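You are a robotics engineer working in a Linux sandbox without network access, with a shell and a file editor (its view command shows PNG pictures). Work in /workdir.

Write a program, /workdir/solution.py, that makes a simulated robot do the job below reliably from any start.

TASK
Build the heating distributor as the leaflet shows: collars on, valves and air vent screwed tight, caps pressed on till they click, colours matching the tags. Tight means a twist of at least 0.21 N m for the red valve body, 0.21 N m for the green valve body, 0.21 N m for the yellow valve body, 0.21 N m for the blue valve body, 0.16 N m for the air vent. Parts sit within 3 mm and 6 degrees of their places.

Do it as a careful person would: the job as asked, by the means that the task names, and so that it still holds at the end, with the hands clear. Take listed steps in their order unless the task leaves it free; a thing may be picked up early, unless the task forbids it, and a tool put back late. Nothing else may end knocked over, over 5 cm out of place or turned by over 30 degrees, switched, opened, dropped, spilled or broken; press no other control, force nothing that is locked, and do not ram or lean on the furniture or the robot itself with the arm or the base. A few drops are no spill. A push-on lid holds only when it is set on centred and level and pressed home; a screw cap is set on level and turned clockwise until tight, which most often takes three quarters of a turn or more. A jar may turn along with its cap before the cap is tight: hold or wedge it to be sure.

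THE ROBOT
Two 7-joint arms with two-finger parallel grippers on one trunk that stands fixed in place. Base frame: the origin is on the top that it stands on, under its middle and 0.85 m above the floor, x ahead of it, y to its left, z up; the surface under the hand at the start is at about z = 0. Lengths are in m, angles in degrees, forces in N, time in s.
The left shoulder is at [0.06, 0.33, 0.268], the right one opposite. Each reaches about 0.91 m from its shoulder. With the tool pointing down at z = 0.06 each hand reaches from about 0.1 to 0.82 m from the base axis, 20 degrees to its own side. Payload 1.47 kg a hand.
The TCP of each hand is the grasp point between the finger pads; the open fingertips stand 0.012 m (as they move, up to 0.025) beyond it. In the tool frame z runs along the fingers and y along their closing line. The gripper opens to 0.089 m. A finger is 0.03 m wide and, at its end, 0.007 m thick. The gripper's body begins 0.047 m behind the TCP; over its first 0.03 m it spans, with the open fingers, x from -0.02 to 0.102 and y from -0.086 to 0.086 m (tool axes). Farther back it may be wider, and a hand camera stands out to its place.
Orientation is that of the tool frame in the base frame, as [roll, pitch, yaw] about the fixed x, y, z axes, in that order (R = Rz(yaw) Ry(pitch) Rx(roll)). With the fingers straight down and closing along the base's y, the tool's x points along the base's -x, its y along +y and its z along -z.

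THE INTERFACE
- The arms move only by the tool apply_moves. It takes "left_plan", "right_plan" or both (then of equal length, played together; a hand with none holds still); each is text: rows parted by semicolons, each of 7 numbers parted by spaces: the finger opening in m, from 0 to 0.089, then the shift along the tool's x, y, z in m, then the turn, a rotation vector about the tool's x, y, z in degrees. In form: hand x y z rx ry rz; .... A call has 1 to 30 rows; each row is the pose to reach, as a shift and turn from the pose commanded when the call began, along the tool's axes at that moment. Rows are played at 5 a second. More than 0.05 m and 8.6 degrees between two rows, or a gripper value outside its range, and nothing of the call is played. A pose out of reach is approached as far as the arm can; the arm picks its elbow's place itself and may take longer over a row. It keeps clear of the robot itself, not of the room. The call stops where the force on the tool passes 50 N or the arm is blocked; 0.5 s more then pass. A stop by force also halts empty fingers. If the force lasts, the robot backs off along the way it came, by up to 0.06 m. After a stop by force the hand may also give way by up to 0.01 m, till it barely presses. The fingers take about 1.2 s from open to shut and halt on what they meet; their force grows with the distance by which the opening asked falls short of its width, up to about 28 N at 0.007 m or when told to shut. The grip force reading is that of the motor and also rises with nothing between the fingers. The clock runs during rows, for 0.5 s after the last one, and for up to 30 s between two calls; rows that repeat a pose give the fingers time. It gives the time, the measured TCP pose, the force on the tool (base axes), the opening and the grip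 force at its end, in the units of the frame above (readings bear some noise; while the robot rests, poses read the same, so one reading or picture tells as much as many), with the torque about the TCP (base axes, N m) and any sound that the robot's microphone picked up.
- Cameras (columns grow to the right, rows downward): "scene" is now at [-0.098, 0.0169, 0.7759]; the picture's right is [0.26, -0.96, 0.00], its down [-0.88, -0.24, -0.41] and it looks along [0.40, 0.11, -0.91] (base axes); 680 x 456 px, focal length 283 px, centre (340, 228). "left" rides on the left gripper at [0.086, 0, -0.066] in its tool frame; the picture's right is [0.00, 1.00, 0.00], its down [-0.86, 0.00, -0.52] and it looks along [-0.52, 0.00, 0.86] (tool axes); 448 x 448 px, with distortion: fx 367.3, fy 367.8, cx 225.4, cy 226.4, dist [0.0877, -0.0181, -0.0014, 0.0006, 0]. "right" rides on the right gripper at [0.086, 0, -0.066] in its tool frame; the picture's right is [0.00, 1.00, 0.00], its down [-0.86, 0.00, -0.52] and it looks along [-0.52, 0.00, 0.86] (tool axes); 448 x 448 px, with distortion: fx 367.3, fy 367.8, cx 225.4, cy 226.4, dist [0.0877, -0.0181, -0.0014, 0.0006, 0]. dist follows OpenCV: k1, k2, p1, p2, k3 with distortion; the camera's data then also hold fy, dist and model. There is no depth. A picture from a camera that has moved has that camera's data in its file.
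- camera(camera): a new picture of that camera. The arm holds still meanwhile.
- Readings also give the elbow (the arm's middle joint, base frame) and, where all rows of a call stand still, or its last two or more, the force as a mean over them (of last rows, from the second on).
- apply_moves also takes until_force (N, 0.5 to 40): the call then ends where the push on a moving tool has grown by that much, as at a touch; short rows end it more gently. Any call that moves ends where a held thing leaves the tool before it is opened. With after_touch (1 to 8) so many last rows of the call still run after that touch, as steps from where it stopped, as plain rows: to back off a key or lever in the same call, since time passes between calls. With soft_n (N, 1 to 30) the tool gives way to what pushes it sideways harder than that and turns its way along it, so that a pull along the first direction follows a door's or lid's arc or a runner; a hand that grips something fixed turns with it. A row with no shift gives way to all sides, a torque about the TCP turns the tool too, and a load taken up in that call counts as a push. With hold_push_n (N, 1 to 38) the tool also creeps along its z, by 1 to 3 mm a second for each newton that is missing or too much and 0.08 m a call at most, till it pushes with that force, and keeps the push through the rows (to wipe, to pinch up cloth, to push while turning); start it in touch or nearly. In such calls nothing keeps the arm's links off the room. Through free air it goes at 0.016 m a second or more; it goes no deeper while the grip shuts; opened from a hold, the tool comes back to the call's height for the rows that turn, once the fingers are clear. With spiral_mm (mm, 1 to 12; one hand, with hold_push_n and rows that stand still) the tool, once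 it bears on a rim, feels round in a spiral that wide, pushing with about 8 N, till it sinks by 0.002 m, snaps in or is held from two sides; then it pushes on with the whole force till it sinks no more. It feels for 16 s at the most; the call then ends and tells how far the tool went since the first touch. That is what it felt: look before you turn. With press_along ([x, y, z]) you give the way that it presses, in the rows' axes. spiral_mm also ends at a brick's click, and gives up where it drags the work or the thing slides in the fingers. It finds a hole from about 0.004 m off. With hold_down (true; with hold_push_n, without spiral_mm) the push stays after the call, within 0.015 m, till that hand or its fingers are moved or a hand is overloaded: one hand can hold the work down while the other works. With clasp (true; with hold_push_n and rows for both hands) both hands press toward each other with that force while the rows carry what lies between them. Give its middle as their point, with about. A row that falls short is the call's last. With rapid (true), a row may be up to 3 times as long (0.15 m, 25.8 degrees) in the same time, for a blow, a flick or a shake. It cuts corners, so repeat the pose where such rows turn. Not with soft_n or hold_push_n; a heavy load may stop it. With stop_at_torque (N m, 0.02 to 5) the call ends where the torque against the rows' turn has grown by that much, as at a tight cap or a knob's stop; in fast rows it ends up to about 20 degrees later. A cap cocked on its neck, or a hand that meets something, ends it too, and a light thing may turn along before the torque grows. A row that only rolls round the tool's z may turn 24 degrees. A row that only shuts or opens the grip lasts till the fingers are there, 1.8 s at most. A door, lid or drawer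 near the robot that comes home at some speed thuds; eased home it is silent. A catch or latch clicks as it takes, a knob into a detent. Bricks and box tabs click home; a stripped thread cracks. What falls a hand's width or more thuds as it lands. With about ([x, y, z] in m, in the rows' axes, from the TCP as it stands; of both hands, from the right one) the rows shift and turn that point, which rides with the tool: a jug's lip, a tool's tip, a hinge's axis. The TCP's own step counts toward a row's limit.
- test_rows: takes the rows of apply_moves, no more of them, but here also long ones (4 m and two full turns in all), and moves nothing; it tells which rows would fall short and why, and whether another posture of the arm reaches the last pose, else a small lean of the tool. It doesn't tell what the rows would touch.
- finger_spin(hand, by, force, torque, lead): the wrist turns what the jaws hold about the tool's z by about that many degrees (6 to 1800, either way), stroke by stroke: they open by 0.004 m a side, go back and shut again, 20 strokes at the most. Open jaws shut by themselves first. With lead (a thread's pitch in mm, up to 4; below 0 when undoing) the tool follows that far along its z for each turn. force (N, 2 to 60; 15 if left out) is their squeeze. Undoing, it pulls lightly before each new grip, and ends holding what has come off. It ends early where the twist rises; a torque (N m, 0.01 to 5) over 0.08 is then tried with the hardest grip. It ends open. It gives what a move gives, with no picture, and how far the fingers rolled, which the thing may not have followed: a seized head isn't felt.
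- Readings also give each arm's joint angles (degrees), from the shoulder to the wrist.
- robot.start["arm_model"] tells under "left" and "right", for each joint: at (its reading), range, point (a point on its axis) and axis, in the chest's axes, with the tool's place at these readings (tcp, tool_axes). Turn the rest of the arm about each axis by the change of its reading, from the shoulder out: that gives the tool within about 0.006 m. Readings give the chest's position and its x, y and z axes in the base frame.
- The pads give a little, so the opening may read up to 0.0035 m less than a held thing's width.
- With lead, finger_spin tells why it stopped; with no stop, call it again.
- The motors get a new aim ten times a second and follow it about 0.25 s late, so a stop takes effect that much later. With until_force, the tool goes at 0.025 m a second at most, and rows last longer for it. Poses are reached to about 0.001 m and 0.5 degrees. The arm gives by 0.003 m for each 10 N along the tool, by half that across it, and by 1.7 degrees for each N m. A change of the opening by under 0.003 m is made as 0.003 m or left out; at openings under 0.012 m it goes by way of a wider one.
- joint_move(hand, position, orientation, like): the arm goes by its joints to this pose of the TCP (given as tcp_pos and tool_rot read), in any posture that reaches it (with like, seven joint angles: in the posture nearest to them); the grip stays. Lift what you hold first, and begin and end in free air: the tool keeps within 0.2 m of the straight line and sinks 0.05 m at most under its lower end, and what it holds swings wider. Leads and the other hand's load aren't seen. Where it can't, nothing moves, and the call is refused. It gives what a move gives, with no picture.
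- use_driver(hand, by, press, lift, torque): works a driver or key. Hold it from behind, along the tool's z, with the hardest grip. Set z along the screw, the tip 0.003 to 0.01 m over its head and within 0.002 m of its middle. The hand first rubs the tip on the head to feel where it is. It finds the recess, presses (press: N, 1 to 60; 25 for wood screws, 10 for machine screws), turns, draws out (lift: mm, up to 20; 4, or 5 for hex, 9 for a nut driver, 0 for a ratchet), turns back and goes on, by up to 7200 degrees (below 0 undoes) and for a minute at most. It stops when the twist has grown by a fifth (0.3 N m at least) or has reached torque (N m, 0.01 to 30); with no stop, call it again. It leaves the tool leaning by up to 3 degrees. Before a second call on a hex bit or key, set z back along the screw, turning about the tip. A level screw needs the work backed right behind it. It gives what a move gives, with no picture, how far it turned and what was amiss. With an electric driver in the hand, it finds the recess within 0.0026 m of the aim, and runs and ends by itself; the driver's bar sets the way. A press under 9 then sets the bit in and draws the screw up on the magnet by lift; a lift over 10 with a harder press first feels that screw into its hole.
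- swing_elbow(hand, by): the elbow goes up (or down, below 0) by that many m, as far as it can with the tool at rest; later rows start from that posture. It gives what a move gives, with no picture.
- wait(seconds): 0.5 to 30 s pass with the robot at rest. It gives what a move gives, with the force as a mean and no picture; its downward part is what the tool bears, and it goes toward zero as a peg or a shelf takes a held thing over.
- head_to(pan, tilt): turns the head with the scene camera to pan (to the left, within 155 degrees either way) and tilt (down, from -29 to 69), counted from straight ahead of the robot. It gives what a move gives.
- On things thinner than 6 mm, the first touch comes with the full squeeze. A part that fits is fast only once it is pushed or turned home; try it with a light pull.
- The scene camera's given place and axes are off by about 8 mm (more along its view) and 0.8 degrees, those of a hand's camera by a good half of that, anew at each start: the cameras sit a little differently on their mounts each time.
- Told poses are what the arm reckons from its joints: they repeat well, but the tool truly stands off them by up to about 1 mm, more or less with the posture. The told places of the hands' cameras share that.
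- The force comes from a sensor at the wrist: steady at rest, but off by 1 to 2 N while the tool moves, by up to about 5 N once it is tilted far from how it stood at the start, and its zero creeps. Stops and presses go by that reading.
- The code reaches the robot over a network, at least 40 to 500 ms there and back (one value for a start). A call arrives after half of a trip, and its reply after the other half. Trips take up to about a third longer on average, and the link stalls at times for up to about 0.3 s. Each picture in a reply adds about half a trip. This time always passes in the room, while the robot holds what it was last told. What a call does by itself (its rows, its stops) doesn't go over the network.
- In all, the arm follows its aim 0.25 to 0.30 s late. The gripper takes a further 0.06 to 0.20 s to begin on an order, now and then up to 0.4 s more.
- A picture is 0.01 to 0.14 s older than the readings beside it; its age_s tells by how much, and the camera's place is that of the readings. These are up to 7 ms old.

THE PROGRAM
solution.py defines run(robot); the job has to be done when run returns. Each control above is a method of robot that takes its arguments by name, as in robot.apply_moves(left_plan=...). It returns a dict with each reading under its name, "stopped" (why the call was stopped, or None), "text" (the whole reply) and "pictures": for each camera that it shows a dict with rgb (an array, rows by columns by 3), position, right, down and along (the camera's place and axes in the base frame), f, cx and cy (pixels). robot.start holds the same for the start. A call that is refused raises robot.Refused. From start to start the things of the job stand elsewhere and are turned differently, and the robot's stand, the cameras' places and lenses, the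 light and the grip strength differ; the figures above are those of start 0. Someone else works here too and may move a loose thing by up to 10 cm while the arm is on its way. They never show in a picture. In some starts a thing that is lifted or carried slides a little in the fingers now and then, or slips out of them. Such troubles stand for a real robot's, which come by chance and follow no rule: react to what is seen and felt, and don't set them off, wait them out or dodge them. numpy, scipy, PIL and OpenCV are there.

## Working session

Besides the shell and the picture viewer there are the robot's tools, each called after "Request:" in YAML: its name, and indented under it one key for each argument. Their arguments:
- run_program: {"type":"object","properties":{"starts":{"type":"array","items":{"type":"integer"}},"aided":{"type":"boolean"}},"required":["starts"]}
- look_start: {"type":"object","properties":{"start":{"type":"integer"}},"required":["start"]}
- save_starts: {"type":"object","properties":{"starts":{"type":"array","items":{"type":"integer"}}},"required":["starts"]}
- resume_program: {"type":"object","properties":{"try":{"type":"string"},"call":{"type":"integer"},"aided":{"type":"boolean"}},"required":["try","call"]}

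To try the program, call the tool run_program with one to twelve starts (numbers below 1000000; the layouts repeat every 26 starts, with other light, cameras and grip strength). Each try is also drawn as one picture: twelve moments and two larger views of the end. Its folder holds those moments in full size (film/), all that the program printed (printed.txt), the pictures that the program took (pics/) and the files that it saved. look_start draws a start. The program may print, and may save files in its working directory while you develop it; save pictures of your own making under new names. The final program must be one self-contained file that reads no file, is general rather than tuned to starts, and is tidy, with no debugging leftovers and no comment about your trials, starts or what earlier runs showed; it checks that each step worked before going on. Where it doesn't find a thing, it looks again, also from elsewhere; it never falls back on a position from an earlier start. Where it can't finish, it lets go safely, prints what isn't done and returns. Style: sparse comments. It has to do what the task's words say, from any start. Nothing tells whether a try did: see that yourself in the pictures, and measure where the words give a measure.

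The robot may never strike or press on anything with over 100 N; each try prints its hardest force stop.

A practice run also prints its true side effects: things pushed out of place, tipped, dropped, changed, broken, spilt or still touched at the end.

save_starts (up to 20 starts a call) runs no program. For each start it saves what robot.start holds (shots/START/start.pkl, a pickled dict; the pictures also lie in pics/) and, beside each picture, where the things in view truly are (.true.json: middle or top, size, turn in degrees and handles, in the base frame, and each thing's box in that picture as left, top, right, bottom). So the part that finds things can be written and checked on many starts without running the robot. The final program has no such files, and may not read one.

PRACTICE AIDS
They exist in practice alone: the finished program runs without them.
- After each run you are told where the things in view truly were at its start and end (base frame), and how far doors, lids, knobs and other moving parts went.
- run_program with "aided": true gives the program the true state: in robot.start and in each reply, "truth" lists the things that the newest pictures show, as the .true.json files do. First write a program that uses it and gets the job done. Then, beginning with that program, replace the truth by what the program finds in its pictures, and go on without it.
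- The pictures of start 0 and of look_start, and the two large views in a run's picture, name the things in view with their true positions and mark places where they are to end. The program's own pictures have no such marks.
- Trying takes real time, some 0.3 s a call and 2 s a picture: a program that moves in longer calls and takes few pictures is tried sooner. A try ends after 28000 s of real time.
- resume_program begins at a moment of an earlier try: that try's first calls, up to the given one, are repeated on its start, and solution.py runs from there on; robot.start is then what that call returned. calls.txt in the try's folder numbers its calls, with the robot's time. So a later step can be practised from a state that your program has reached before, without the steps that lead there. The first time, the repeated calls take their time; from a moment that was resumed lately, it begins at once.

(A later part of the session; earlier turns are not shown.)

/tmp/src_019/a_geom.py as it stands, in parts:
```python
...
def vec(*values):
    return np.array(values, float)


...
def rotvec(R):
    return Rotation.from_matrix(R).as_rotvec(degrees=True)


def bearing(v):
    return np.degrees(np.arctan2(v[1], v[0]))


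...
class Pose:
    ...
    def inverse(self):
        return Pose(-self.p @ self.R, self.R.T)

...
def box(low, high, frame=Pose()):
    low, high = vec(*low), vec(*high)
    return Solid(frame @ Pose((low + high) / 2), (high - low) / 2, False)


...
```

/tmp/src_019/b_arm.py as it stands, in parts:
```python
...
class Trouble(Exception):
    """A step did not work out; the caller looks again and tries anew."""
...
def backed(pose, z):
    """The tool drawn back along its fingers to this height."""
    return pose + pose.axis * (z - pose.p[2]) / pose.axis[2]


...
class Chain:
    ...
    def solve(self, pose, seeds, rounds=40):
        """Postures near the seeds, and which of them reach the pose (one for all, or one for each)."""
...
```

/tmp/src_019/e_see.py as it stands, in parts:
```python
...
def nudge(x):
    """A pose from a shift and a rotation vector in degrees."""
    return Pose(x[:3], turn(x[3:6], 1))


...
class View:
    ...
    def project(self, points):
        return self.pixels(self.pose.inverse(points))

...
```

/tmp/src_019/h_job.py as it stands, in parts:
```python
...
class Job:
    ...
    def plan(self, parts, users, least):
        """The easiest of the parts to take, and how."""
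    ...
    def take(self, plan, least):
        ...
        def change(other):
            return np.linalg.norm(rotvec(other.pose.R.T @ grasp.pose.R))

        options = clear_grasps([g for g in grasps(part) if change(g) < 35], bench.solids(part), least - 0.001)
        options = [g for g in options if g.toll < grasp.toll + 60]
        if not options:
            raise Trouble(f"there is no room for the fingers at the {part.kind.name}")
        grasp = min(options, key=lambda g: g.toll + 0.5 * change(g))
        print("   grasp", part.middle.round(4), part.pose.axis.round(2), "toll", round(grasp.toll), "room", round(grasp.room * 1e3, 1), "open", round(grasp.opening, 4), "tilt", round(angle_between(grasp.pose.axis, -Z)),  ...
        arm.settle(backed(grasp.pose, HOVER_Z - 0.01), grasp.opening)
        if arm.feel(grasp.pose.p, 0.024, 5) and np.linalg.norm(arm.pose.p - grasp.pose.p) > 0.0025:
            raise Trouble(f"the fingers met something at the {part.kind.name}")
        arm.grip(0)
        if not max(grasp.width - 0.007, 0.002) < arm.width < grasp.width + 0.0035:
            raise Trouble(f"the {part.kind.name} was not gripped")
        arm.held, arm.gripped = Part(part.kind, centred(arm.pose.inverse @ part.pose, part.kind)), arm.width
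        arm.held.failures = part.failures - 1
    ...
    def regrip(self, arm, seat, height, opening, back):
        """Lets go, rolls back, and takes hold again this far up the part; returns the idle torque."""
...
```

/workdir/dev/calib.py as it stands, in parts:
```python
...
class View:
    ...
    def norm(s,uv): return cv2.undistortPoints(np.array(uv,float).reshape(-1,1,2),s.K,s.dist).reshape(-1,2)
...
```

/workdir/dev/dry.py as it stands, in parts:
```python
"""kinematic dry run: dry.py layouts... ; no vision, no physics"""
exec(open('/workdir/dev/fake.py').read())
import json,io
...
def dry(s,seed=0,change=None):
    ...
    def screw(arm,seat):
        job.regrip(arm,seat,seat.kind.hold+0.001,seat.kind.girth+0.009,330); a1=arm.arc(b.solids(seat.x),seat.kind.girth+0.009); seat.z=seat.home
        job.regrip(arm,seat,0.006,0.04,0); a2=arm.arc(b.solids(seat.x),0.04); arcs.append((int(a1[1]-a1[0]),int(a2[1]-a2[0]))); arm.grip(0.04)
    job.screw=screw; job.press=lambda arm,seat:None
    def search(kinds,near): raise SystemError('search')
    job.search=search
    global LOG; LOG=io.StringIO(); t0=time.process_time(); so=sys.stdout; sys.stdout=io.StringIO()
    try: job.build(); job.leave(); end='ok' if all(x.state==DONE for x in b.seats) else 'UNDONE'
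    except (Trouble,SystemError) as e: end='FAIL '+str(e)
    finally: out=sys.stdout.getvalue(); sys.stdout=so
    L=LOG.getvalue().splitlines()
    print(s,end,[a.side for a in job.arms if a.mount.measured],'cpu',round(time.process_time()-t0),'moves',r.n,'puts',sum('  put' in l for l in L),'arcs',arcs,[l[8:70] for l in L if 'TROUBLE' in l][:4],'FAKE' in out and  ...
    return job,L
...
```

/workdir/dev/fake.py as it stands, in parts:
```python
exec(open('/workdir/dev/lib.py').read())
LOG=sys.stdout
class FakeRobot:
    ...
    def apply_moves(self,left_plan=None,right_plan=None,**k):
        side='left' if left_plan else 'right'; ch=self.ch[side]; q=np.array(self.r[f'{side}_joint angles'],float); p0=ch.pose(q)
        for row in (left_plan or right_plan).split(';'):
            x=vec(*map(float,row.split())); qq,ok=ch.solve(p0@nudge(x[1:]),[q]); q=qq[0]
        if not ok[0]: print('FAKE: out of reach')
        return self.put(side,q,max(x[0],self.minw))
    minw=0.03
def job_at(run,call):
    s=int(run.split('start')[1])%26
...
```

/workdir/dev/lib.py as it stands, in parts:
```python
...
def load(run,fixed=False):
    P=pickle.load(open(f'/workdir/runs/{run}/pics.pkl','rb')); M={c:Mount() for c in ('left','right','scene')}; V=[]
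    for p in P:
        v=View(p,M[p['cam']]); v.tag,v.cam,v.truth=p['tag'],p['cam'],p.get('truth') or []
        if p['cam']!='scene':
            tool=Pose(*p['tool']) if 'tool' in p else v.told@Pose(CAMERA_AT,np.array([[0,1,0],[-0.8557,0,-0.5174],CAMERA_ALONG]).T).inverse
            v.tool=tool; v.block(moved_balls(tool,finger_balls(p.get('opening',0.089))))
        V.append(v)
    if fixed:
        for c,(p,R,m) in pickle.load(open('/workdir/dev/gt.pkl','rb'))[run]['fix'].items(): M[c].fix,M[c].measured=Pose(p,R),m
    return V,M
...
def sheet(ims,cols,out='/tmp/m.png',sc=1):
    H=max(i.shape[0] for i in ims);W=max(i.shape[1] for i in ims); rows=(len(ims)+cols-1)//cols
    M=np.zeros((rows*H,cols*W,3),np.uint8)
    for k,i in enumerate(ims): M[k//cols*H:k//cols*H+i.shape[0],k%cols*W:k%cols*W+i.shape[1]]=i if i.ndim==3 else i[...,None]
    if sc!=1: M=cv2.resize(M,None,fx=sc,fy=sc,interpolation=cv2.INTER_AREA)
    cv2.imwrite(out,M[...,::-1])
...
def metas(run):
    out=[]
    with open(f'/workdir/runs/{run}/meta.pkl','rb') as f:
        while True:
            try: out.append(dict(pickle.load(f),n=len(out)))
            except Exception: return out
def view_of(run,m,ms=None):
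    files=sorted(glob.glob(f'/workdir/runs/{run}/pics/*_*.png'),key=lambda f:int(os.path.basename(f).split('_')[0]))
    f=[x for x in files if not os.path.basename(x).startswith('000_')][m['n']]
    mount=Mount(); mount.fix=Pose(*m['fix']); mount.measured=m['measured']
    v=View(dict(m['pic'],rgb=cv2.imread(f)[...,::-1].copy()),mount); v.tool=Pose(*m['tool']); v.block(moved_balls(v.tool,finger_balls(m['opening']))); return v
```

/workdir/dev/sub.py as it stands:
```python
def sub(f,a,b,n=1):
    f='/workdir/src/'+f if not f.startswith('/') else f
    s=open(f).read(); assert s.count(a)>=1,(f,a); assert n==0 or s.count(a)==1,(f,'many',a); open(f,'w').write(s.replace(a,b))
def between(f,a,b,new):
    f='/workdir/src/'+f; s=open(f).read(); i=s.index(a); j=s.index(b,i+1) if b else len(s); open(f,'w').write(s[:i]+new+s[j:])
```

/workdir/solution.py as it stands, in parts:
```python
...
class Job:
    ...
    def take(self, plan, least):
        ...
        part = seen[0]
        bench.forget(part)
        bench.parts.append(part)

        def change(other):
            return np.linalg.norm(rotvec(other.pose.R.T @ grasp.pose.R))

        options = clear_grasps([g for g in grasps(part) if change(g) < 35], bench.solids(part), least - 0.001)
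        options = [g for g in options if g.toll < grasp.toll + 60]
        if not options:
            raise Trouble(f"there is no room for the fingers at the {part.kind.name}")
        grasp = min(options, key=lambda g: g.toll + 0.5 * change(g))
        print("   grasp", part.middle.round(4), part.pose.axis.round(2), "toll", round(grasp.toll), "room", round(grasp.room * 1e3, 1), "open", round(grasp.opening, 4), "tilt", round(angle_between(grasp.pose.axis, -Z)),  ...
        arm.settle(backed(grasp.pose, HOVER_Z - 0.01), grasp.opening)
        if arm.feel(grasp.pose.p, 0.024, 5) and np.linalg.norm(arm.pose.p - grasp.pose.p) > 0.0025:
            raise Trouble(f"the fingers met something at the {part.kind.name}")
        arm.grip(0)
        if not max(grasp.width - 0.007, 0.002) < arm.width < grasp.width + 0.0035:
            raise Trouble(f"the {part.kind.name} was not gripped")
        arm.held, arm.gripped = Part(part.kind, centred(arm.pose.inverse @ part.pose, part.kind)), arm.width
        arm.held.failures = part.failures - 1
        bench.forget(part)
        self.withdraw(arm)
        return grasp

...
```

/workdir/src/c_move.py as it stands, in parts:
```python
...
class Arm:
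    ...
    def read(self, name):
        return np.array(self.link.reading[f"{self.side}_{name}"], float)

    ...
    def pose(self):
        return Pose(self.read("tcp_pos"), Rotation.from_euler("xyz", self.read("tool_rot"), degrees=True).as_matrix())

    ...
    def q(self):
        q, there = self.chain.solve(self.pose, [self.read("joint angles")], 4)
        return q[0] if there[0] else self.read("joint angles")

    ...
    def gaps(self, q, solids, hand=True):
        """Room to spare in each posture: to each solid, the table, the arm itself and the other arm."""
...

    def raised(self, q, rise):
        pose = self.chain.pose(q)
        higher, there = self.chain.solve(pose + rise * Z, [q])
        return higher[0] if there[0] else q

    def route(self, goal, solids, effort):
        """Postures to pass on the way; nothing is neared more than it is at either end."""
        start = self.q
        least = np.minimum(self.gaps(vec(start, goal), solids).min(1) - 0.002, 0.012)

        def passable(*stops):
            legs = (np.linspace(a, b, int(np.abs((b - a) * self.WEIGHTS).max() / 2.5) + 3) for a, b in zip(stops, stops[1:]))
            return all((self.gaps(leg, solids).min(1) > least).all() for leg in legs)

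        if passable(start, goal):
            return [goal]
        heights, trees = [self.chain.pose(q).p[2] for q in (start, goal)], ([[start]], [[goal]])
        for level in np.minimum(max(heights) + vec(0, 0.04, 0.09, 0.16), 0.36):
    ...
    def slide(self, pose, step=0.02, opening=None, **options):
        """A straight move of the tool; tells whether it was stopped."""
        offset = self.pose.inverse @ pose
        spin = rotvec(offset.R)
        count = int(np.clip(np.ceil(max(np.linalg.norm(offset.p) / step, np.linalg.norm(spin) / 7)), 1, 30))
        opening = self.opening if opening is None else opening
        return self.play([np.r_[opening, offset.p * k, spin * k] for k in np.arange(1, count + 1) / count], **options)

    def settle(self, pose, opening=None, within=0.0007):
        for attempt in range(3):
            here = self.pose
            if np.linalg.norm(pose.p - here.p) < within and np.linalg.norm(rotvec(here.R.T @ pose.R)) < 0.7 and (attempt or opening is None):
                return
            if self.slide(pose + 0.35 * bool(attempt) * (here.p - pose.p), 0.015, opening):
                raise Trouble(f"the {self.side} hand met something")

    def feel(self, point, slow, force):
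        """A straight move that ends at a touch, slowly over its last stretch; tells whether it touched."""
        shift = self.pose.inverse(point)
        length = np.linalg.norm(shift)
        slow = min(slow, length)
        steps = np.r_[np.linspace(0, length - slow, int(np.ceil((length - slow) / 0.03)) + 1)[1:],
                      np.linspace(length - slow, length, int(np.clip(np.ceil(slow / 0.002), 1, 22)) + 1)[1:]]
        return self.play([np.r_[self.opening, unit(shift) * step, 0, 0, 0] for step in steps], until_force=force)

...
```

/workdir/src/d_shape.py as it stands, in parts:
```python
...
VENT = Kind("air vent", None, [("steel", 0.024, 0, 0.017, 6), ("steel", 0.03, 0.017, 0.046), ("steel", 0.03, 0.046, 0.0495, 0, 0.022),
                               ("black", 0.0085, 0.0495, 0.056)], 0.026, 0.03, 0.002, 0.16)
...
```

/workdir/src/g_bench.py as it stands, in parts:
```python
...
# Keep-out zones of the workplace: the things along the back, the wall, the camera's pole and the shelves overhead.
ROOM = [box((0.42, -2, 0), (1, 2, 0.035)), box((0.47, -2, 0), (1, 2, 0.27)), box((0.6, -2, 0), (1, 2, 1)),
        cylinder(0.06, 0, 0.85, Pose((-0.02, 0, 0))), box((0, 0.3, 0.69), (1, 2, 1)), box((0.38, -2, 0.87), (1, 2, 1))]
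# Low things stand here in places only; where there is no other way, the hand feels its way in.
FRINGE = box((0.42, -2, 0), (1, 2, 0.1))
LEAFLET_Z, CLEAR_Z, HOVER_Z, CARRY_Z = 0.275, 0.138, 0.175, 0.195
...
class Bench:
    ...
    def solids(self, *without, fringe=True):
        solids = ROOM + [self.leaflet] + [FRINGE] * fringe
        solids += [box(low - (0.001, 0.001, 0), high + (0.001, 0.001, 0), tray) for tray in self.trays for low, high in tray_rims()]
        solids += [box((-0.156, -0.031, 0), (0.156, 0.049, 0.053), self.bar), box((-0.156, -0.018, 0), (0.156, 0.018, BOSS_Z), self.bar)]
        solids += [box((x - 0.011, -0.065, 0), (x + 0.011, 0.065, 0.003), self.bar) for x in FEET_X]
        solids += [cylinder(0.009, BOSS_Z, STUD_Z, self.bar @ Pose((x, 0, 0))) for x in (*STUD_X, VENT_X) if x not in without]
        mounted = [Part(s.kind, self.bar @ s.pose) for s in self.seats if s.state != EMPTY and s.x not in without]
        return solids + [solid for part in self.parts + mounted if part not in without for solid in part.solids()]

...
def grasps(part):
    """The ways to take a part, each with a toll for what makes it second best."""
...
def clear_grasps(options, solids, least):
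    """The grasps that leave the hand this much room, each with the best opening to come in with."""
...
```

```bash
cd /workdir; python3 - <<'EOF'
exec(open('dev/sub.py').read())
sub('c_move.py','''        least = np.minimum(self.gaps(vec(start, goal), solids).min(1) - 0.002, 0.012)
''','''        least = np.minimum(self.gaps(vec(start, goal), solids).min(1) - 0.002, 0.006 if effort else 0.012)
        least[:len(solids)] = np.minimum(least[:len(solids)], 0.012 - 0.0001 * effort)
''')
sub('/workdir/dev/fake.py',"print('FAKE: out of reach')","print('FAKE: out of reach',[f.f_code.co_name for f in map(sys._getframe,range(3,7))],q.round(),p0.p.round(3),x[1:].round(3),file=LOG); print('FAKE')")
sub('/workdir/dev/dry.py',"job.regrip(arm,seat,0.006,0.04,0)","job.regrip(arm,seat,0.006 if seat.kind is not VENT else VENT.hold,0.04,0)")
EOF
cat > /tmp/t7.py <<'EOF'
__name__='x'
exec(open('/workdir/dev/dry.py').read())
for s in sys.argv[1:]:
    job,L=dry(int(s)); print('\n'.join(l[:170] for l in L if not l.startswith('t ') and 'hover' not in l))
EOF
export OMP_NUM_THREADS=1 OPENBLAS_NUM_THREADS=1; (python3 dev/dry.py 2 20 15 > /tmp/d0.txt 2>&1 & python3 /tmp/t7.py 12 25 > /tmp/d1.txt 2>&1; wait); cat /tmp/d0.txt /tmp/d1.txt | cut -c1-220
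```

```text
2 ok ['left', 'right'] cpu 30 moves 349 puts 11 arcs [(310, 310), (320, 320), (310, 310), (310, 310), (310, 310)] [] REACH 1
20 FAIL search ['left', 'right'] cpu 17 moves 213 puts 4 arcs [(320, 320), (310, 310), (320, 320)] ['no clear way for the right arm call 0', 'in recover no clear way for the right arm call 0', 'in recover no clear way fo
15 ok ['left', 'right'] cpu 26 moves 293 puts 7 arcs [(310, 310), (320, 320), (310, 320), (320, 310), (80, 80)] [] REACH 4
12 UNDONE ['left', 'right'] cpu 35 moves 454 puts 26 arcs [(320, 320), (320, 320), (310, 310), (320, 320)] ['no clear way for the right arm call 0', 'no clear way for the right arm call 0', 'no clear way for the right ar
   grasp [0.3122 0.2968 0.009 ] [0. 0. 1.] toll 0 room 7.0 open 0.045 tilt 0 False
   grasp [0.234 0.296 0.009] [0. 0. 1.] toll 130 room 7.0 open 0.021 tilt 40 False
   put 0 at [0.32  0.175 0.005] tool z [-0.27 -0.58 -0.77] cost 12
   grasp [0.32   0.1752 0.    ] [-0. -0.  1.] toll 0 room 7.0 open 0.045 tilt 0 False
   grasp [0.225 0.455 0.009] [0. 0. 1.] toll 139 room 4.8 open 0.017 tilt 40 False
   put 0 at [0.17  0.55  0.005] tool z [-0.58  0.27 -0.77] cost 10
   grasp [0.1696 0.55   0.    ] [-0.  0.  1.] toll 0 room 7.0 open 0.045 tilt 0 False
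   grasp [0.381 0.51  0.01 ] [0. 0. 1.] toll 138 room 5.0 open 0.017 tilt 40 False
   put 0 at [0.27  0.175 0.005] tool z [-0.32 -0.56 -0.77] cost 20
   grasp [0.27   0.1752 0.    ] [-0. -0.  1.] toll 0 room 7.0 open 0.045 tilt 0 False
   grasp [0.309 0.497 0.018] [-0.68 -0.73  0.  ] toll 110 room 7.0 open 0.0463 tilt 0 False
   put 0 at [0.32  0.2   0.014] tool z [ 0. -0. -1.] cost 23
   grasp [0.286 0.352 0.018] [-0.71 -0.71  0.  ] toll 110 room 7.0 open 0.0463 tilt 0 False
   put 0 at [ 0.22  -0.075  0.014] tool z [-0. -0. -1.] cost 23
   grasp [0.272 0.43  0.018] [0.47 0.88 0.  ] toll 0 room 7.0 open 0.0463 tilt 35 True
   put 90 at [0.295 0.4   0.027] tool z [-0.17  0.8  -0.57] cost 29
   grasp [0.2947 0.4004 0.0225] [0. 0. 1.] toll 0 room 7.0 open 0.041 tilt 0 False
   grasp [0.3196 0.2003 0.009 ] [-0.6  0.8 -0. ] toll 6 room 7.0 open 0.0463 tilt 29 True
FAKE: out of reach ['slide', 'settle', 'take', 'advance'] [  8. -91. -26. 177.  -5.  65. 132.] [0.32  0.2   0.175] [ 8.5e-02  0.0e+00  1.0e-02  0.0e+00 -2.9e+01 -0.0e+00]
FAKE: out of reach ['slide', 'settle', 'take', 'advance'] [ 12. -85. -28. 177.  -7.  64. 133.] [0.284 0.299 0.231] [ 0.016 -0.024  0.038  6.216  5.134  0.623]
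FAKE: out of reach ['slide', 'settle', 'take', 'advance'] [ 14. -87. -31. 177. -11.  64. 136.] [0.283 0.29  0.211] [ 0.011 -0.017  0.028  2.191  1.85   0.326]
FAKE: out of reach ['slide', 'withdraw', 'take', 'advance'] [-152. -112.    7.  177.   59.  174.   36.] [0.315 0.207 0.026] [ 0.    -0.    -0.075  0.     0.     0.   ]
   put 90 at [0.27  0.45  0.027] tool z [ 0.47 -0.71 -0.52] cost 48
   grasp [0.27   0.4502 0.0225] [0. 0. 1.] toll 0 room 7.0 open 0.041 tilt 0 False
   grasp [ 0.2198 -0.0746  0.0089] [-0.97  0.26  0.  ] toll 6 room 7.0 open 0.0463 tilt 29 True
   put 90 at [0.27  0.4   0.027] tool z [-0.23  0.84 -0.49] cost 62
FAKE: out of reach ['slide', 'feel', 'put_down', 'advance'] [ 22.  16.   4. 152. -46.  70. 171.] [0.274 0.384 0.056] [-0.022  0.     0.012  0.     0.     0.   ]
FAKE: out of reach ['grip', 'grip', 'put_down', 'advance'] [ 22.  16.   4. 152. -46.  70. 171.] [0.274 0.384 0.031] [0. 0. 0. 0. 0. 0.]
   grasp [0.2696 0.4003 0.0224] [0. 0. 1.] toll 0 room 7.0 open 0.041 tilt 0 False
   grasp [0.361 0.447 0.018] [0.86 0.52 0.  ] toll 174 room 2.3 open 0.0463 tilt 0 False
   put 0 at [0.32  0.425 0.018] tool z [ 0.  0. -1.] cost 16
   grasp [0.32   0.4252 0.0129] [0.33 0.95 0.  ] toll 6 room 7.0 open 0.0463 tilt 29 True
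   put 90 at [0.27  0.425 0.028] tool z [-0.31  0.82 -0.48] cost 37
   grasp [0.2696 0.4254 0.0224] [0. 0. 1.] toll 0 room 7.0 open 0.041 tilt 0 False
   grasp [ 0.213 -0.337  0.019] [ 0.54 -0.84  0.  ] toll 134 room 3.2 open 0.037 tilt 0 False
FAKE: out of reach ['slide', 'feel', 'take', 'advance'] [  24. -106.  -95.  177.  -93.  107.  -91.] [ 0.215 -0.341  0.165] [-0.     0.     0.134  0.     0.     0.   ]
   put 0 at [ 0.295 -0.025  0.015] tool z [-0.03  0.05 -1.  ] cost 26
   grasp [ 0.295  -0.0248  0.01  ] [ 0.39 -0.92  0.  ] toll 6 room 7.0 open 0.044 tilt 29 True
   put 90 at [ 0.195 -0.05   0.028] tool z [-0.59  0.64 -0.48] cost 65
   grasp [ 0.1948 -0.05    0.0229] [-0.  0.  1.] toll 0 room 7.0 open 0.044 tilt 0 False
TROUBLE no clear way for the right arm call 0
   put 0 at [ 0.17  -0.05   0.028] tool z [-0. -0. -1.] cost 1
   grasp [ 0.1701 -0.0502  0.0231] [-0.  0.  1.] toll 0 room 7.0 open 0.044 tilt 0 False
TROUBLE no clear way for the right arm call 0
   put 0 at [ 0.245 -0.05   0.028] tool z [-0. -0. -1.] cost 4
   grasp [ 0.245  -0.0498  0.023 ] [-0.  0.  1.] toll 0 room 7.0 open 0.044 tilt 0 False
TROUBLE no clear way for the right arm call 0
   put 0 at [ 0.245 -0.05   0.028] tool z [-0. -0. -1.] cost 0
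   grasp [ 0.245  -0.0498  0.023 ] [-0.  0.  1.] toll 0 room 7.0 open 0.044 tilt 0 False
TROUBLE no clear way for the right arm call 0
   put 0 at [ 0.245 -0.05   0.028] tool z [-0. -0. -1.] cost 0
   grasp [ 0.245  -0.0498  0.023 ] [-0.  0.  1.] toll 0 room 7.0 open 0.044 tilt 0 False
TROUBLE no clear way for the right arm call 0
   put 0 at [ 0.27  -0.075  0.028] tool z [-0. -0. -1.] cost 3
   grasp [ 0.27   -0.0748  0.023 ] [-0.  0.  1.] toll 0 room 7.0 open 0.044 tilt 0 False
TROUBLE no clear way for the right arm call 0
   put 0 at [ 0.245 -0.05   0.028] tool z [-0. -0. -1.] cost 2
   grasp [ 0.245  -0.0498  0.023 ] [-0.  0.  1.] toll 0 room 7.0 open 0.044 tilt 0 False
TROUBLE no clear way for the right arm call 0
   put 0 at [ 0.245 -0.05   0.028] tool z [-0. -0. -1.] cost 2
   grasp [ 0.245  -0.0498  0.023 ] [-0.  0.  1.] toll 0 room 7.0 open 0.044 tilt 0 False
TROUBLE no clear way for the right arm call 0
   put 0 at [ 0.245 -0.075  0.028] tool z [-0. -0. -1.] cost 2
   grasp [ 0.245  -0.0748  0.023 ] [-0.  0.  1.] toll 0 room 7.0 open 0.044 tilt 0 False
TROUBLE no clear way for the right arm call 0
   put 0 at [ 0.27  -0.075  0.028] tool z [-0. -0. -1.] cost 1
   grasp [ 0.27   -0.0748  0.023 ] [-0.  0.  1.] toll 0 room 7.0 open 0.044 tilt 0 False
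TROUBLE no clear way for the right arm call 0
   put 0 at [ 0.245 -0.075  0.028] tool z [ 0.  0. -1.] cost 2
   grasp [ 0.245  -0.0748  0.023 ] [-0.  0.  1.] toll 0 room 7.0 open 0.044 tilt 0 False
TROUBLE no clear way for the right arm call 0
   put 0 at [ 0.295 -0.075  0.028] tool z [-0. -0. -1.] cost 3
   grasp [ 0.295  -0.0748  0.023 ] [-0.  0.  1.] toll 0 room 7.0 open 0.044 tilt 0 False
TROUBLE no clear way for the right arm call 0
   put 0 at [ 0.295 -0.075  0.028] tool z [ 0.  0. -1.] cost 1
   grasp [ 0.295  -0.0748  0.023 ] [-0.  0.  1.] toll 0 room 7.0 open 0.044 tilt 0 False
TROUBLE no clear way for the right arm call 0
   put 0 at [ 0.295 -0.075  0.028] tool z [ 0.  0. -1.] cost 1
   grasp [ 0.295  -0.0748  0.023 ] [-0. -0.  1.] toll 0 room 7.0 open 0.044 tilt 0 False
TROUBLE no clear way for the right arm call 0
   put 0 at [ 0.27  -0.075  0.028] tool z [ 0. -0. -1.] cost 3
25 ok ['left', 'right'] cpu 24 moves 321 puts 8 arcs [(320, 310), (110, 110), (310, 320), (310, 310), (320, 320)] [] REACH 1
   grasp [0.2802 0.545  0.009 ] [0. 0. 1.] toll 0 room 7.0 open 0.045 tilt 0 False
   grasp [0.222 0.348 0.009] [0. 0. 1.] toll 53 room 2.7 open 0.045 tilt 12 False
FAKE: out of reach ['slide', 'feel', 'take', 'advance'] [ 11. -61. -69. 177. -58.  57. -82.] [0.222 0.381 0.165] [ 0.    -0.     0.135  0.     0.     0.   ]
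   grasp [0.217 0.56  0.009] [0. 0. 1.] toll 26 room 5.4 open 0.045 tilt 0 False
   grasp [0.211 0.479 0.009] [0. 0. 1.] toll 28 room 5.1 open 0.045 tilt 0 False
   grasp [0.32  0.424 0.028] [0. 0. 1.] toll 0 room 7.0 open 0.041 tilt 0 False
   grasp [0.293 0.35  0.018] [-0.45 -0.89  0.  ] toll 120 room 6.8 open 0.0463 tilt 0 False
   put 0 at [0.22  0.071 0.014] tool z [ 0. -0. -1.] cost 16
   grasp [0.2199 0.0712 0.0089] [-0.96  0.29 -0.  ] toll 3 room 6.2 open 0.0463 tilt 35 True
   put 90 at [0.27  0.521 0.027] tool z [-0.18  0.8  -0.57] cost 53
   grasp [0.27   0.5208 0.0225] [-0.  0.  1.] toll 0 room 7.0 open 0.041 tilt 0 False
   grasp [0.32  0.583 0.018] [-0.9   0.44  0.  ] toll 69 room 1.7 open 0.0463 tilt 35 True
   put 90 at [0.32  0.546 0.028] tool z [ 0.57 -0.59 -0.57] cost 33
   grasp [0.3199 0.5456 0.0225] [ 0. -0.  1.] toll 0 room 7.0 open 0.041 tilt 0 False
   grasp [0.35  0.489 0.018] [0.83 0.56 0.  ] toll 193 room 1.2 open 0.0463 tilt 0 False
   put 0 at [0.295 0.521 0.018] tool z [-0. -0. -1.] cost 5
   grasp [0.2948 0.5205 0.013 ] [ 0.28  0.96 -0.  ] toll 0 room 7.0 open 0.0463 tilt 35 True
   put 90 at [0.295 0.496 0.028] tool z [ 0.06 -0.82 -0.57] cost 20
   grasp [0.2949 0.4956 0.0225] [ 0. -0.  1.] toll 0 room 7.0 open 0.041 tilt 0 False
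   grasp [ 0.296 -0.258  0.019] [ 0.98 -0.17  0.  ] toll 124 room 3.5 open 0.04 tilt 0 False
   put 0 at [ 0.22  -0.029  0.015] tool z [ 0.  0. -1.] cost 56
   grasp [ 0.22   -0.0292  0.01  ] [-0.87 -0.5   0.  ] toll 6 room 7.0 open 0.044 tilt 29 True
   put 90 at [0.17  0.021 0.028] tool z [-0.56  0.67 -0.48] cost 25
   grasp [0.1699 0.021  0.023 ] [-0. -0.  1.] toll 0 room 7.0 open 0.044 tilt 0 False
   grasp [ 0.297 -0.311  0.017] [0. 0. 1.] toll 0 room 7.0 open 0.0437 tilt 0 False
   grasp [ 0.228 -0.33   0.017] [0. 0. 1.] toll 30 room 7.0 open 0.0437 tilt 12 False
   grasp [ 0.352 -0.324  0.017] [0. 0. 1.] toll 4 room 5.9 open 0.0437 tilt 0 False
   put 0 at [ 0.195 -0.054  0.012] tool z [ 0. -0. -1.] cost 14
   grasp [ 0.305 -0.151  0.017] [0. 0. 1.] toll 0 room 7.0 open 0.0437 tilt 0 False
   grasp [ 0.195  -0.0542  0.0075] [ 0. -0.  1.] toll 0 room 7.0 open 0.0437 tilt 0 False
```

```bash
cd /workdir; python3 - <<'EOF'
import json,glob,pickle
S={}
for s in range(26):
    for f in glob.glob(f'/workdir/shots/{s}/pics/*.true.json'):
        d=json.load(open(f)); d=d if isinstance(d,list) else d.get('things',d)
        for t in d:
            if not any(w in t['name'] for w in ('collar','valve','vent')): S.setdefault(t['name'],[]).append((s,t['centre'],t.get('size'),t.get('yaw')))
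for n,v in S.items(): print(n,len(v),v[0],sorted({c[1][0] for c in v}))
print(pickle.load(open('/workdir/shots/0/start.pkl','rb'))['arm_model']['left']['range'])
EOF
cat > /tmp/t8.py <<'EOF'
exec(open('/workdir/dev/lib.py').read())
run='020_start38'; ims=[]
for m in metas(run):
    v=view_of(run,m)
    if m['measured'] or m['who']=='peer':
        uv=v.project(vec(0.48,0.02,0.15))
        if np.abs(uv-224).max()<200 and v.pose.inverse(vec(0.48,0.02,0.15))[2]>0.05:
            im=cv2.resize(v.rgb,None,fx=1.4,fy=1.4)
            for (x,z,c) in ((0.42,0.1,(255,0,0)),(0.47,0.2,(255,0,255)),(0.47,0.1,(0,255,255))):
                for y in np.arange(-0.3,0.6,0.01):
                    p=vec(x,y,z)
                    if v.pose.inverse(p)[2]>0.05: cv2.circle(im,tuple(map(int,v.project(p)*1.4)),2,c,-1)
            cv2.putText(im,str(m['call'])+str(v.pose.p.round(2)),(5,20),0,0.6,(255,255,0),2); ims.append(im)
print(len(ims)); sheet(ims[:6],3,sc=0.75)
EOF
python3 /tmp/t8.py
```

```text
distributor bar 78 (0, [0.233, 0.108, 0.044], [0.31, 0.13, 0.088], -160.0) [0.206, 0.211, 0.217, 0.224, 0.226, 0.232, 0.233, 0.234, 0.237, 0.238, 0.239, 0.242, 0.248, 0.25, 0.251, 0.255, 0.258, 0.262, 0.267, 0.27, 0.271, 0.277, 0.295, 0.323, 0.352]
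canister cover 21 (0, [0.598, -0.02, 0.083], None, None) [0.598]
camping stove knob 27 (0, [0.435, -0.02, 0.05], None, None) [0.435]
canister lever 57 (0, [0.429, 0.037, 0.062], None, None) [0.429]
noodle pot 45 (2, [0.58, -0.135, 0.151], [0.252, 0.162, 0.085], -90.0) [0.58]
lid lock handle 12 (5, [0.647, 0.415, 0.248], None, None) [0.647]
rice cooker cook button 18 (8, [0.49, 0.379, 0.075], None, None) [0.49]
kitchen scale tare button 3 (13, [0.454, -0.04, 0.019], None, None) [0.454]
camping stove 3 (15, [0.58, -0.085, 0.054], [0.34, 0.27, 0.108], -90.0) [0.58]
rice cooker lid 3 (17, [0.656, 0.465, 0.211], None, None) [0.656]
rice cooker cancel button 3 (17, [0.49, 0.501, 0.075], None, None) [0.49]
[[-175.0, 175.0], [-116.0, 118.0], [-175.0, 175.0], [-3.0, 181.0], [-175.0, 175.0], [-95.0, 178.0], [-175.0, 175.0]]
0Traceback (most recent call last):
  File "/tmp/t8.py", line 14, in <module>
    print(len(ims)); sheet(ims[:6],3,sc=0.75)
                     ~~~~~^^^^^^^^^^^^^^^^^^^
  File "<string>", line 31, in sheet
ValueError: max() iterable argument is empty
```

View /tmp/m.png

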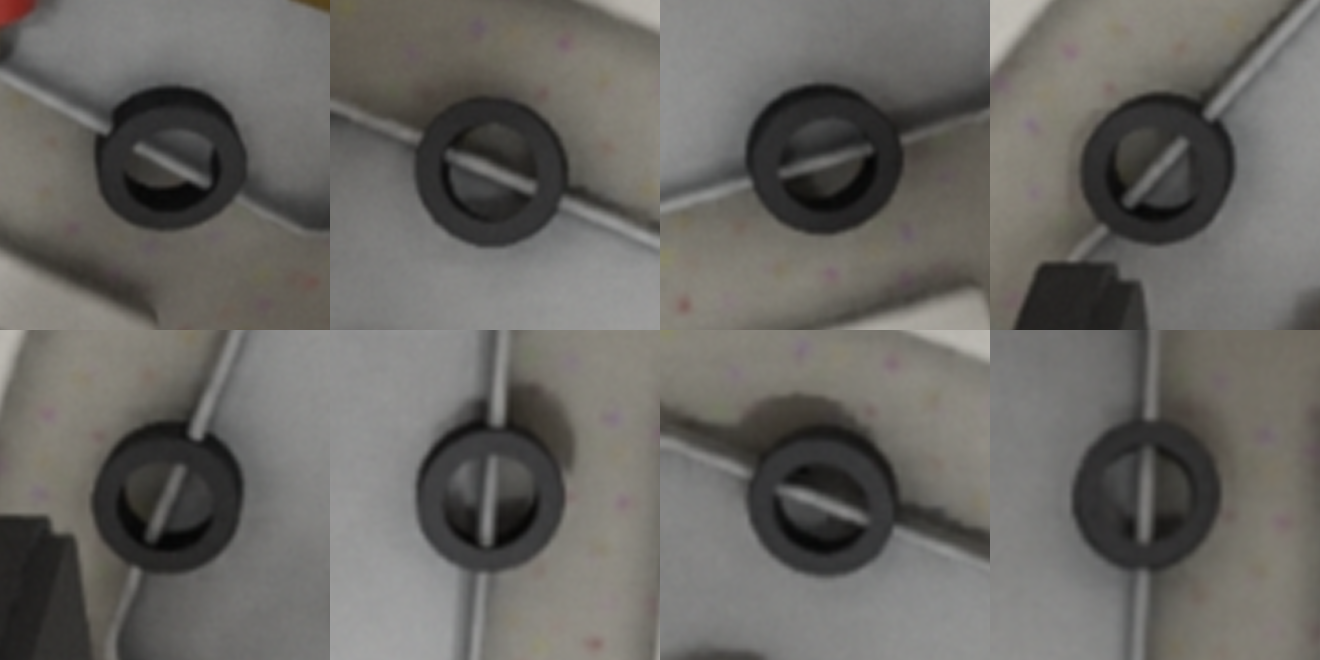

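```bash
cd /workdir; python3 - <<'EOF'
exec(open('dev/sub.py').read())
sub('g_bench.py','box((0.47, -2, 0), (1, 2, 0.27))','box((0.48, -2, 0), (1, 2, 0.27))')
sub('g_bench.py','FRINGE = box((0.42, -2, 0), (1, 2, 0.1))','FRINGE = [box((0.42, -2, 0), (1, 2, 0.072)), box((0.442, -2, 0), (1, 2, 0.108))]')
sub('g_bench.py','[FRINGE] * fringe','FRINGE * fringe')
sub('c_move.py','''    def raised(self''','''    def can_follow(self, path, solids):
        """Whether straight moves lead from here through these poses, with the arm clear."""
        q = self.q[None]
        for pose in path:
            before, (q, there) = q, self.chain.solve(pose, q)
            if not there[0] or np.abs(q - before).max() > 70 or self.gaps(q, solids, hand=False).min() < -0.006:
                return False
        return True

    def raised(self''')
between('c_move.py','    def settle(','    def feel(','''    def is_at(self, pose, within, degrees):
        here = self.pose
        return np.linalg.norm(pose.p - here.p) < within and np.linalg.norm(rotvec(here.R.T @ pose.R)) < degrees

    def settle(self, pose, opening=None, within=0.0008):
        for attempt in range(3):
            if self.is_at(pose, within, 0.7) and (attempt or opening is None):
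                return
            if self.slide(pose + 0.35 * bool(attempt) * (self.pose.p - pose.p), 0.015, opening):
                raise Trouble(f"the {self.side} hand met something")
        if not self.is_at(pose, 0.003, 3):
            raise Trouble(f"the {self.side} hand fell short")

''')
between('h_job.py','        options = [g for g in options if g.toll < grasp.toll + 60]','        print("   grasp"','''        options = sorted((g for g in options if g.toll < grasp.toll + 60), key=lambda g: g.toll + 0.5 * change(g))
        grasp = next((g for g in options if arm.can_follow([backed(g.pose, HOVER_Z), g.pose], solids)), None)
        if grasp is None:
            raise Trouble(f"there is no room for the fingers at the {part.kind.name}")
''')
sub('h_job.py','''        options = clear_grasps([g for g in grasps(part) if change(g) < 35], bench.solids(part, fringe=least > 0), least - 0.001)
''','''        solids = bench.solids(part, fringe=least > 0)
        options = clear_grasps([g for g in grasps(part) if change(g) < 35], solids, least - 0.001)
''')
sub('h_job.py','''        if arm.feel(grasp.pose.p, 0.024, 5) and np.linalg.norm(arm.pose.p - grasp.pose.p) > 0.0025:
            raise Trouble(f"the fingers met something at the {part.kind.name}")
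''','''        touched = arm.feel(grasp.pose.p, 0.024, 5)
        if not arm.is_at(grasp.pose, 0.0025 if touched else 0.004, 4):
            raise Trouble(f"the fingers did not get round the {part.kind.name}")
''')
sub('/workdir/dev/fake.py',"print('FAKE')","print('FAKE')")
sub('/workdir/dev/fake.py',"        if not ok[0]:","""        if not ok[0]:
            aim=p0@nudge(x[1:]); seeds=q+np.random.default_rng(0).normal(size=(30,7))*8; qq,ok=ch.solve(aim,seeds)
            if ok.any(): q=min(qq[ok],key=lambda z:np.abs(z-q).max()); ok=[True]
        if not ok[0]:""")
sub('/workdir/dev/dry.py',"[l[8:70] for l in L if 'TROUBLE' in l][:4]","[l[8:-7] for l in L if 'TROUBLE' in l][:4]")
EOF
export OMP_NUM_THREADS=1 OPENBLAS_NUM_THREADS=1; (timeout 570 python3 dev/dry.py $(seq 0 2 25) > /tmp/d0.txt 2>&1 & timeout 570 python3 dev/dry.py $(seq 1 2 25) > /tmp/d1.txt 2>&1; wait); cat /tmp/d0.txt /tmp/d1.txt | sort -n | sed "s/'left', 'right'/LR/; s/(3[12]0, 3[12]0)/-/g" | cut -c1-260
```

```text
0 FAIL search [LR] cpu 23 moves 277 puts 6 arcs [-, -, -, -, (190, 190)] ["the fingers can't get at the blue cap"] 
1 ok [LR] cpu 23 moves 282 puts 6 arcs [-, -, -, -, -] [] 
2 ok [LR] cpu 33 moves 417 puts 17 arcs [-, -, -, -, -] [] 
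3 ok [LR] cpu 21 moves 307 puts 8 arcs [-, -, -, -, (150, 150)] [] 
4 UNDONE [LR] cpu 37 moves 451 puts 33 arcs [-] [] 
5 ok [LR] cpu 18 moves 262 puts 4 arcs [-, -, -, -, -] [] 
6 ok [LR] cpu 26 moves 339 puts 10 arcs [-, -, -, -, -] [] REACH 1
7 ok [LR] cpu 21 moves 279 puts 6 arcs [-, -, -, -, -] [] REACH 1
8 ok [LR] cpu 20 moves 276 puts 6 arcs [-, -, -, -, -] [] 
9 ok [LR] cpu 22 moves 278 puts 6 arcs [-, -, -, -, -] [] 
10 ok [LR] cpu 26 moves 359 puts 11 arcs [-, -, -, -, -] [] 
11 ok [LR] cpu 19 moves 259 puts 5 arcs [-, -, -, -, -] [] 
12 ok [LR] cpu 38 moves 543 puts 28 arcs [-, -, -, -, (140, 140)] [] 
13 ok ['left'] cpu 15 moves 237 puts 3 arcs [-, -, -, -, -] [] 
14 ok [LR] cpu 24 moves 289 puts 7 arcs [-, -, -, -, -] [] REACH 1
15 ok [LR] cpu 30 moves 344 puts 11 arcs [-, -, -, -, (190, 190)] [] 
16 ok [LR] cpu 22 moves 283 puts 6 arcs [-, -, -, -, -] [] 
17 ok [LR] cpu 25 moves 346 puts 11 arcs [-, -, -, -, -] [] 
18 ok [LR] cpu 33 moves 345 puts 11 arcs [-, -, -, -, (170, 170)] [] REACH 1
19 ok [LR] cpu 41 moves 532 puts 25 arcs [-, -, -, -, (40, 40)] [] REACH 1
20 UNDONE [LR] cpu 34 moves 454 puts 22 arcs [-, -, -, -] [] 
21 ok [LR] cpu 41 moves 591 puts 33 arcs [-, -, -, -, -] [] REACH 1
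22 ok [LR] cpu 38 moves 449 puts 21 arcs [-, -, -, -, -] [] 
23 ok [LR] cpu 25 moves 328 puts 9 arcs [-, -, -, (230, 230), (180, 180)] [] 
24 ok [LR] cpu 24 moves 307 puts 7 arcs [-, -, -, -, -] [] 
25 ok [LR] cpu 24 moves 367 puts 13 arcs [-, -, -, -, -] [] 
```

```bash
cd /workdir; python3 - <<'EOF'
exec(open('dev/sub.py').read())
sub('h_job.py','print("   grasp", part.middle','print("   grasp", arm.side[0], plan.user.side[0], part.kind.name, part.middle')
EOF
cat > /tmp/t7.py <<'EOF'
__name__='x'
exec(open('/workdir/dev/dry.py').read())
import re
for s in sys.argv[1:]:
    job,L=dry(int(s)); print('bar',job.bench.bar.p,[t.p.round(2) for t in job.bench.trays]); out=[]
    for l in L:
        if 'grasp' in l[:10]:
            m=re.match(r'\s+grasp (.) (.) (.*?) \[(.*?)\] \[(.*?)\] toll (\d+).*tilt (\d+) (\w+)',l); a,u,n,p,ax,toll,tilt,fl=m.groups(); p=[round(float(x)*100) for x in p.split()[:2]]; ax=list(map(float,ax.split()))
            out.append(f"{a}{u} {n.replace(' valve','V').replace(' cap','C')} {p[0]},{p[1]} {'up' if ax[2]>.7 else 'ax%d'%bearing(ax)} ${toll} t{tilt}")
        elif 'put' in l[:8]: out[-1]+=' put'+l.split()[1]
        elif 'TROUBLE' in l or 'FAKE' in l: out.append(l[:100])
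    print(' | '.join(out[:60]))
EOF
export OMP_NUM_THREADS=1 OPENBLAS_NUM_THREADS=1; (python3 /tmp/t7.py 4 20 0 > /tmp/d0.txt 2>&1 & python3 /tmp/t7.py 21 19 > /tmp/d1.txt 2>&1; wait); cat /tmp/d0.txt /tmp/d1.txt
```

```text
4 UNDONE ['left', 'right'] cpu 39 moves 451 puts 33 arcs [(310, 310)] [] 
bar [0.237 0.043 0.   ] [array([0.27, 0.4 , 0.  ]), array([ 0.28, -0.29,  0.  ])]
ll collar 24,34 up $37 t12 | ll collar 25,29 up $38 t12 | ll collar 32,47 up $2 t0 | ll collar 26,45 up $5 t0 | ll redV 32,36 up $0 t0 | ll blueV 22,42 ax-137 $131 t15 put0 | ll blueV 30,38 ax-137 $110 t0 put0 | ll blueV 30,43 ax-137 $110 t0 put0 | ll blueV 30,43 ax-137 $110 t0 put0 | ll blueV 30,41 ax-158 $110 t0 put0 | ll blueV 30,43 ax-137 $110 t0 put0 | ll blueV 30,41 ax-178 $110 t0 put0 | ll blueV 30,41 ax-158 $110 t0 put0 | ll blueV 30,43 ax-137 $110 t0 put0 | ll blueV 30,41 ax-158 $110 t0 put0 | ll blueV 30,41 ax-158 $110 t0 put0 | ll blueV 30,41 ax-178 $110 t0 put0 | ll blueV 30,41 ax-178 $110 t0 put0 | ll blueV 30,41 ax-178 $110 t0 put0 | ll blueV 30,43 ax-137 $110 t0 put0 | ll blueV 30,43 ax-137 $110 t0 put0 | ll blueV 30,41 ax-158 $110 t0 put0 | ll blueV 30,41 ax-158 $110 t0 put0 | ll blueV 30,43 ax-158 $110 t0 put0 | ll blueV 30,41 ax-158 $110 t0 put0 | ll blueV 30,41 ax-137 $110 t0 put0 | ll blueV 30,43 ax-137 $110 t0 put0 | ll blueV 30,41 ax-158 $110 t0 put0 | ll blueV 30,43 ax-158 $110 t0 put0 | ll blueV 30,41 ax-158 $110 t0 put0 | ll blueV 30,41 ax161 $110 t0 put0 | ll blueV 30,41 ax-158 $110 t0 put0 | ll blueV 30,43 ax-158 $110 t0 put0 | ll blueV 30,43 ax-138 $110 t0 put0 | ll blueV 30,41 ax-138 $110 t0 put0 | ll blueV 30,41 ax-138 $110 t0 put0 | ll blueV 30,41 ax-138 $110 t0 put0 | ll blueV 30,43 ax-138 $110 t0 put0
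20 UNDONE ['left', 'right'] cpu 34 moves 454 puts 22 arcs [(320, 320), (320, 320), (320, 320), (310, 320)] [] 
bar [ 0.238 -0.153  0.   ] [array([0.29, 0.21, 0.  ]), array([ 0.28, -0.47,  0.  ])]
rr collar 28,25 up $0 t0 | rr collar 25,10 up $0 t0 | rr collar 22,30 up $20 t0 | rr collar 22,17 up $20 t0 | rr blueV 36,23 ax177 $6 t29 put90 | rr blueV 17,1 up $0 t0 | rr redV 30,15 ax55 $112 t0 put0 | rr redV 27,14 ax55 $21 t23 put90 | rr redV 24,24 up $0 t0 | lr greenV 34,32 ax77 $12 t29 put90 | ll greenV 27,14 up $0 t0 | ll yellowV 35,12 ax57 $181 t0 put0 | ll yellowV 30,14 ax57 $1 t35 put90 | ll yellowV 29,26 up $0 t0 | rl air vent 34,-53 ax-9 $119 t0 put0 | lr air vent 32,14 ax109 $21 t23 put90 | lr air vent 27,14 up $0 t0 put0 | lr air vent 27,14 up $0 t0 put0 | lr air vent 30,14 up $0 t0 put0 | rl air vent 34,-16 up $0 t0 put0 | lr air vent 29,14 up $0 t0 put0 | lr air vent 29,14 up $0 t0 put0 | lr air vent 17,4 up $0 t0 put0 | lr air vent 17,1 up $0 t0 put0 | lr air vent 17,1 up $0 t0 put0 | lr air vent 17,1 up $0 t0 put0 | lr air vent 17,1 up $0 t0 put0 | lr air vent 17,1 up $0 t0 put0 | lr air vent 17,1 up $0 t0 put0 | lr air vent 17,1 up $0 t0 put0
0 FAIL search ['left', 'right'] cpu 22 moves 277 puts 6 arcs [(310, 310), (310, 310), (320, 320), (310, 310), (190, 190)] ["the fingers can't get at the blue cap"] 
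bar [0.233 0.108 0.   ] [array([0.26, 0.48, 0.  ]), array([ 0.3 , -0.22,  0.  ])]
ll collar 20,52 up $0 t0 | ll collar 26,36 up $44 t12 | ll collar 32,44 up $10 t0 | ll collar 29,53 up $14 t0 | ll yellowV 31,39 up $0 t0 | ll greenV 29,59 ax84 $8 t35 put90 | ll blueV 24,55 ax108 $0 t35 put90 | ll greenV 32,23 up $0 t0 | ll blueV 24,56 up $0 t0 | ll redV 28,47 ax-5 $110 t0 put0 | ll redV 24,56 ax15 $0 t35 put90 | ll redV 27,53 up $0 t0 | ll air vent 30,-18 ax-4 $110 t0 put0 | ll air vent 34,-2 ax175 $6 t29 put90 | ll air vent 27,48 up $0 t0 | ll redC 34,-23 up $0 t0 | ll greenC 24,-15 up $0 t0 | ll yellowC 35,-11 up $8 t0 | TROUBLE the fingers can't get at the blue cap call 0
21 ok ['left', 'right'] cpu 45 moves 591 puts 33 arcs [(310, 310), (310, 310), (320, 320), (310, 320), (320, 320)] [] REACH 1
bar [ 0.277 -0.036  0.   ] [array([0.27, 0.3 , 0.  ]), array([ 0.29, -0.37,  0.  ])]
rr collar 26,31 up $0 t0 | rr collar 21,25 up $0 t0 | rr collar 27,18 up $19 t0 | lr collar 22,43 up $130 t40 put0 | ll collar 24,-32 up $30 t12 | ll redV 32,27 up $0 t0 | ll yellowV 32,20 up $0 t0 | ll blueV 34,35 ax-10 $120 t0 put0 | ll blueV 30,25 ax-151 $110 t0 put0 | ll blueV 30,25 ax-170 $110 t0 put0 | ll blueV 30,25 ax-170 $110 t0 put0 | ll blueV 30,25 ax-170 $110 t0 put0 | ll blueV 30,25 ax-170 $110 t0 put0 | ll blueV 30,25 ax169 $110 t0 put0 | ll blueV 30,25 ax-170 $110 t0 put0 | ll blueV 30,25 ax-170 $110 t0 put0 | ll blueV 30,28 ax-170 $110 t0 put0 | ll blueV 30,25 ax169 $110 t0 put0 | ll blueV 30,25 ax-170 $110 t0 put0 | ll blueV 20,10 ax109 $110 t0 put0 | ll blueV 20,10 ax88 $110 t0 put0 | ll blueV 20,10 ax88 $110 t0 put0 | ll blueV 20,10 ax109 $110 t0 put0 | ll blueV 20,10 ax109 $110 t0 put0 | ll blueV 17,8 ax68 $21 t23 | FAKE: out of reach ['slide', 'withdraw', 'take', 'advance']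 [ 46. -40.   5. 177.  41.  37.  87.] [0. put90 | ll blueV 24,35 up $130 t12 put0 | ll blueV 30,28 up $0 t0 | ll greenV 34,40 ax0 $125 t0 put0 | ll greenV 20,5 ax-160 $110 t0 put0 | ll greenV 17,5 ax-119 $110 t0 put0 | ll greenV 20,5 ax-160 $110 t0 put0 | ll greenV 17,5 ax119 $110 t0 put0 | ll greenV 17,5 ax80 $110 t0 put0 | ll greenV 17,5 ax80 $110 t0 put0 | ll greenV 17,5 ax60 $6 t29 put90 | ll greenV 30,38 up $0 t0 | rl air vent 33,-45 ax-21 $110 t0 put0 | rr air vent 24,25 ax38 $110 t0 put0 | rr air vent 20,10 ax98 $21 t23 put90 | rr air vent 17,-47 up $130 t12 put0 | ll air vent 17,0 up $0 t0 | rl redC 32,-37 up $0 t0 put0 | rr yellowC 26,-40 up $0 t0 | rr blueC 31,-28 up $0 t0 | rr redC 17,-2 up $0 t0 | rr greenC 26,-47 up $3 t0
19 ok ['left', 'right'] cpu 43 moves 532 puts 25 arcs [(320, 320), (310, 320), (320, 320), (320, 320), (40, 40)] [] REACH 1
bar [0.211 0.107 0.   ] [array([0.28, 0.49, 0.  ]), array([ 0.27, -0.17,  0.  ])]
ll collar 27,53 up $0 t0 | ll collar 27,41 up $0 t0 | ll collar 21,50 up $19 t0 | ll collar 26,61 up $34 t0 | ll greenV 27,47 ax169 $110 t0 put0 | ll greenV 29,52 ax-170 $110 t0 put0 | ll greenV 24,57 ax-150 $110 t0 put0 | ll greenV 27,54 ax-170 $110 t0 put0 | ll greenV 29,52 ax-170 $110 t0 put0 | ll greenV 29,52 ax-170 $110 t0 put0 | ll greenV 27,54 ax-170 $110 t0 put0 | ll greenV 27,54 ax-170 $110 t0 put0 | ll greenV 27,54 ax-150 $110 t0 put0 | ll greenV 24,57 ax-130 $110 t0 put0 | ll greenV 24,57 ax-130 $110 t0 put0 | ll greenV 27,54 ax-130 $110 t0 put0 | ll greenV 27,54 ax-130 $110 t0 put0 | ll greenV 24,57 ax-130 $110 t0 put0 | ll greenV 27,54 ax-130 $110 t0 put0 | ll greenV 30,52 ax-111 $21 t23 put90 | ll greenV 27,44 up $0 t0 | ll yellowV 35,39 ax-80 $36 t29 put90 | ll yellowV 32,27 up $0 t0 | ll blueV 32,61 ax-36 $137 t0 put0 | ll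 blueV 27,57 ax-116 $110 t0 put0 | ll blueV 29,57 ax-116 $110 t0 put0 | ll blueV 30,54 ax-96 $6 t29 put90 | ll blueV 27,44 up $0 t0 | ll redV 36,46 ax36 $175 t0 put0 | ll redV 29,57 ax96 $0 t35 put90 | ll redV 27,52 up $0 t0 | rl air vent 21,-17 ax155 $126 t15 put0 | ll air vent 32,29 ax136 $21 t23 | FAKE: out of reach ['slide', 'withdraw', 'take', 'advance'] [-51. -73.  53. 177.  77.  76.  77.] [0. put90 | ll air vent 32,44 up $0 t0 | ll redC 23,-26 up $30 t12 | ll greenC 31,-23 up $0 t0 | ll yellowC 23,-12 up $0 t0 | ll blueC 34,-10 up $0 t0
```

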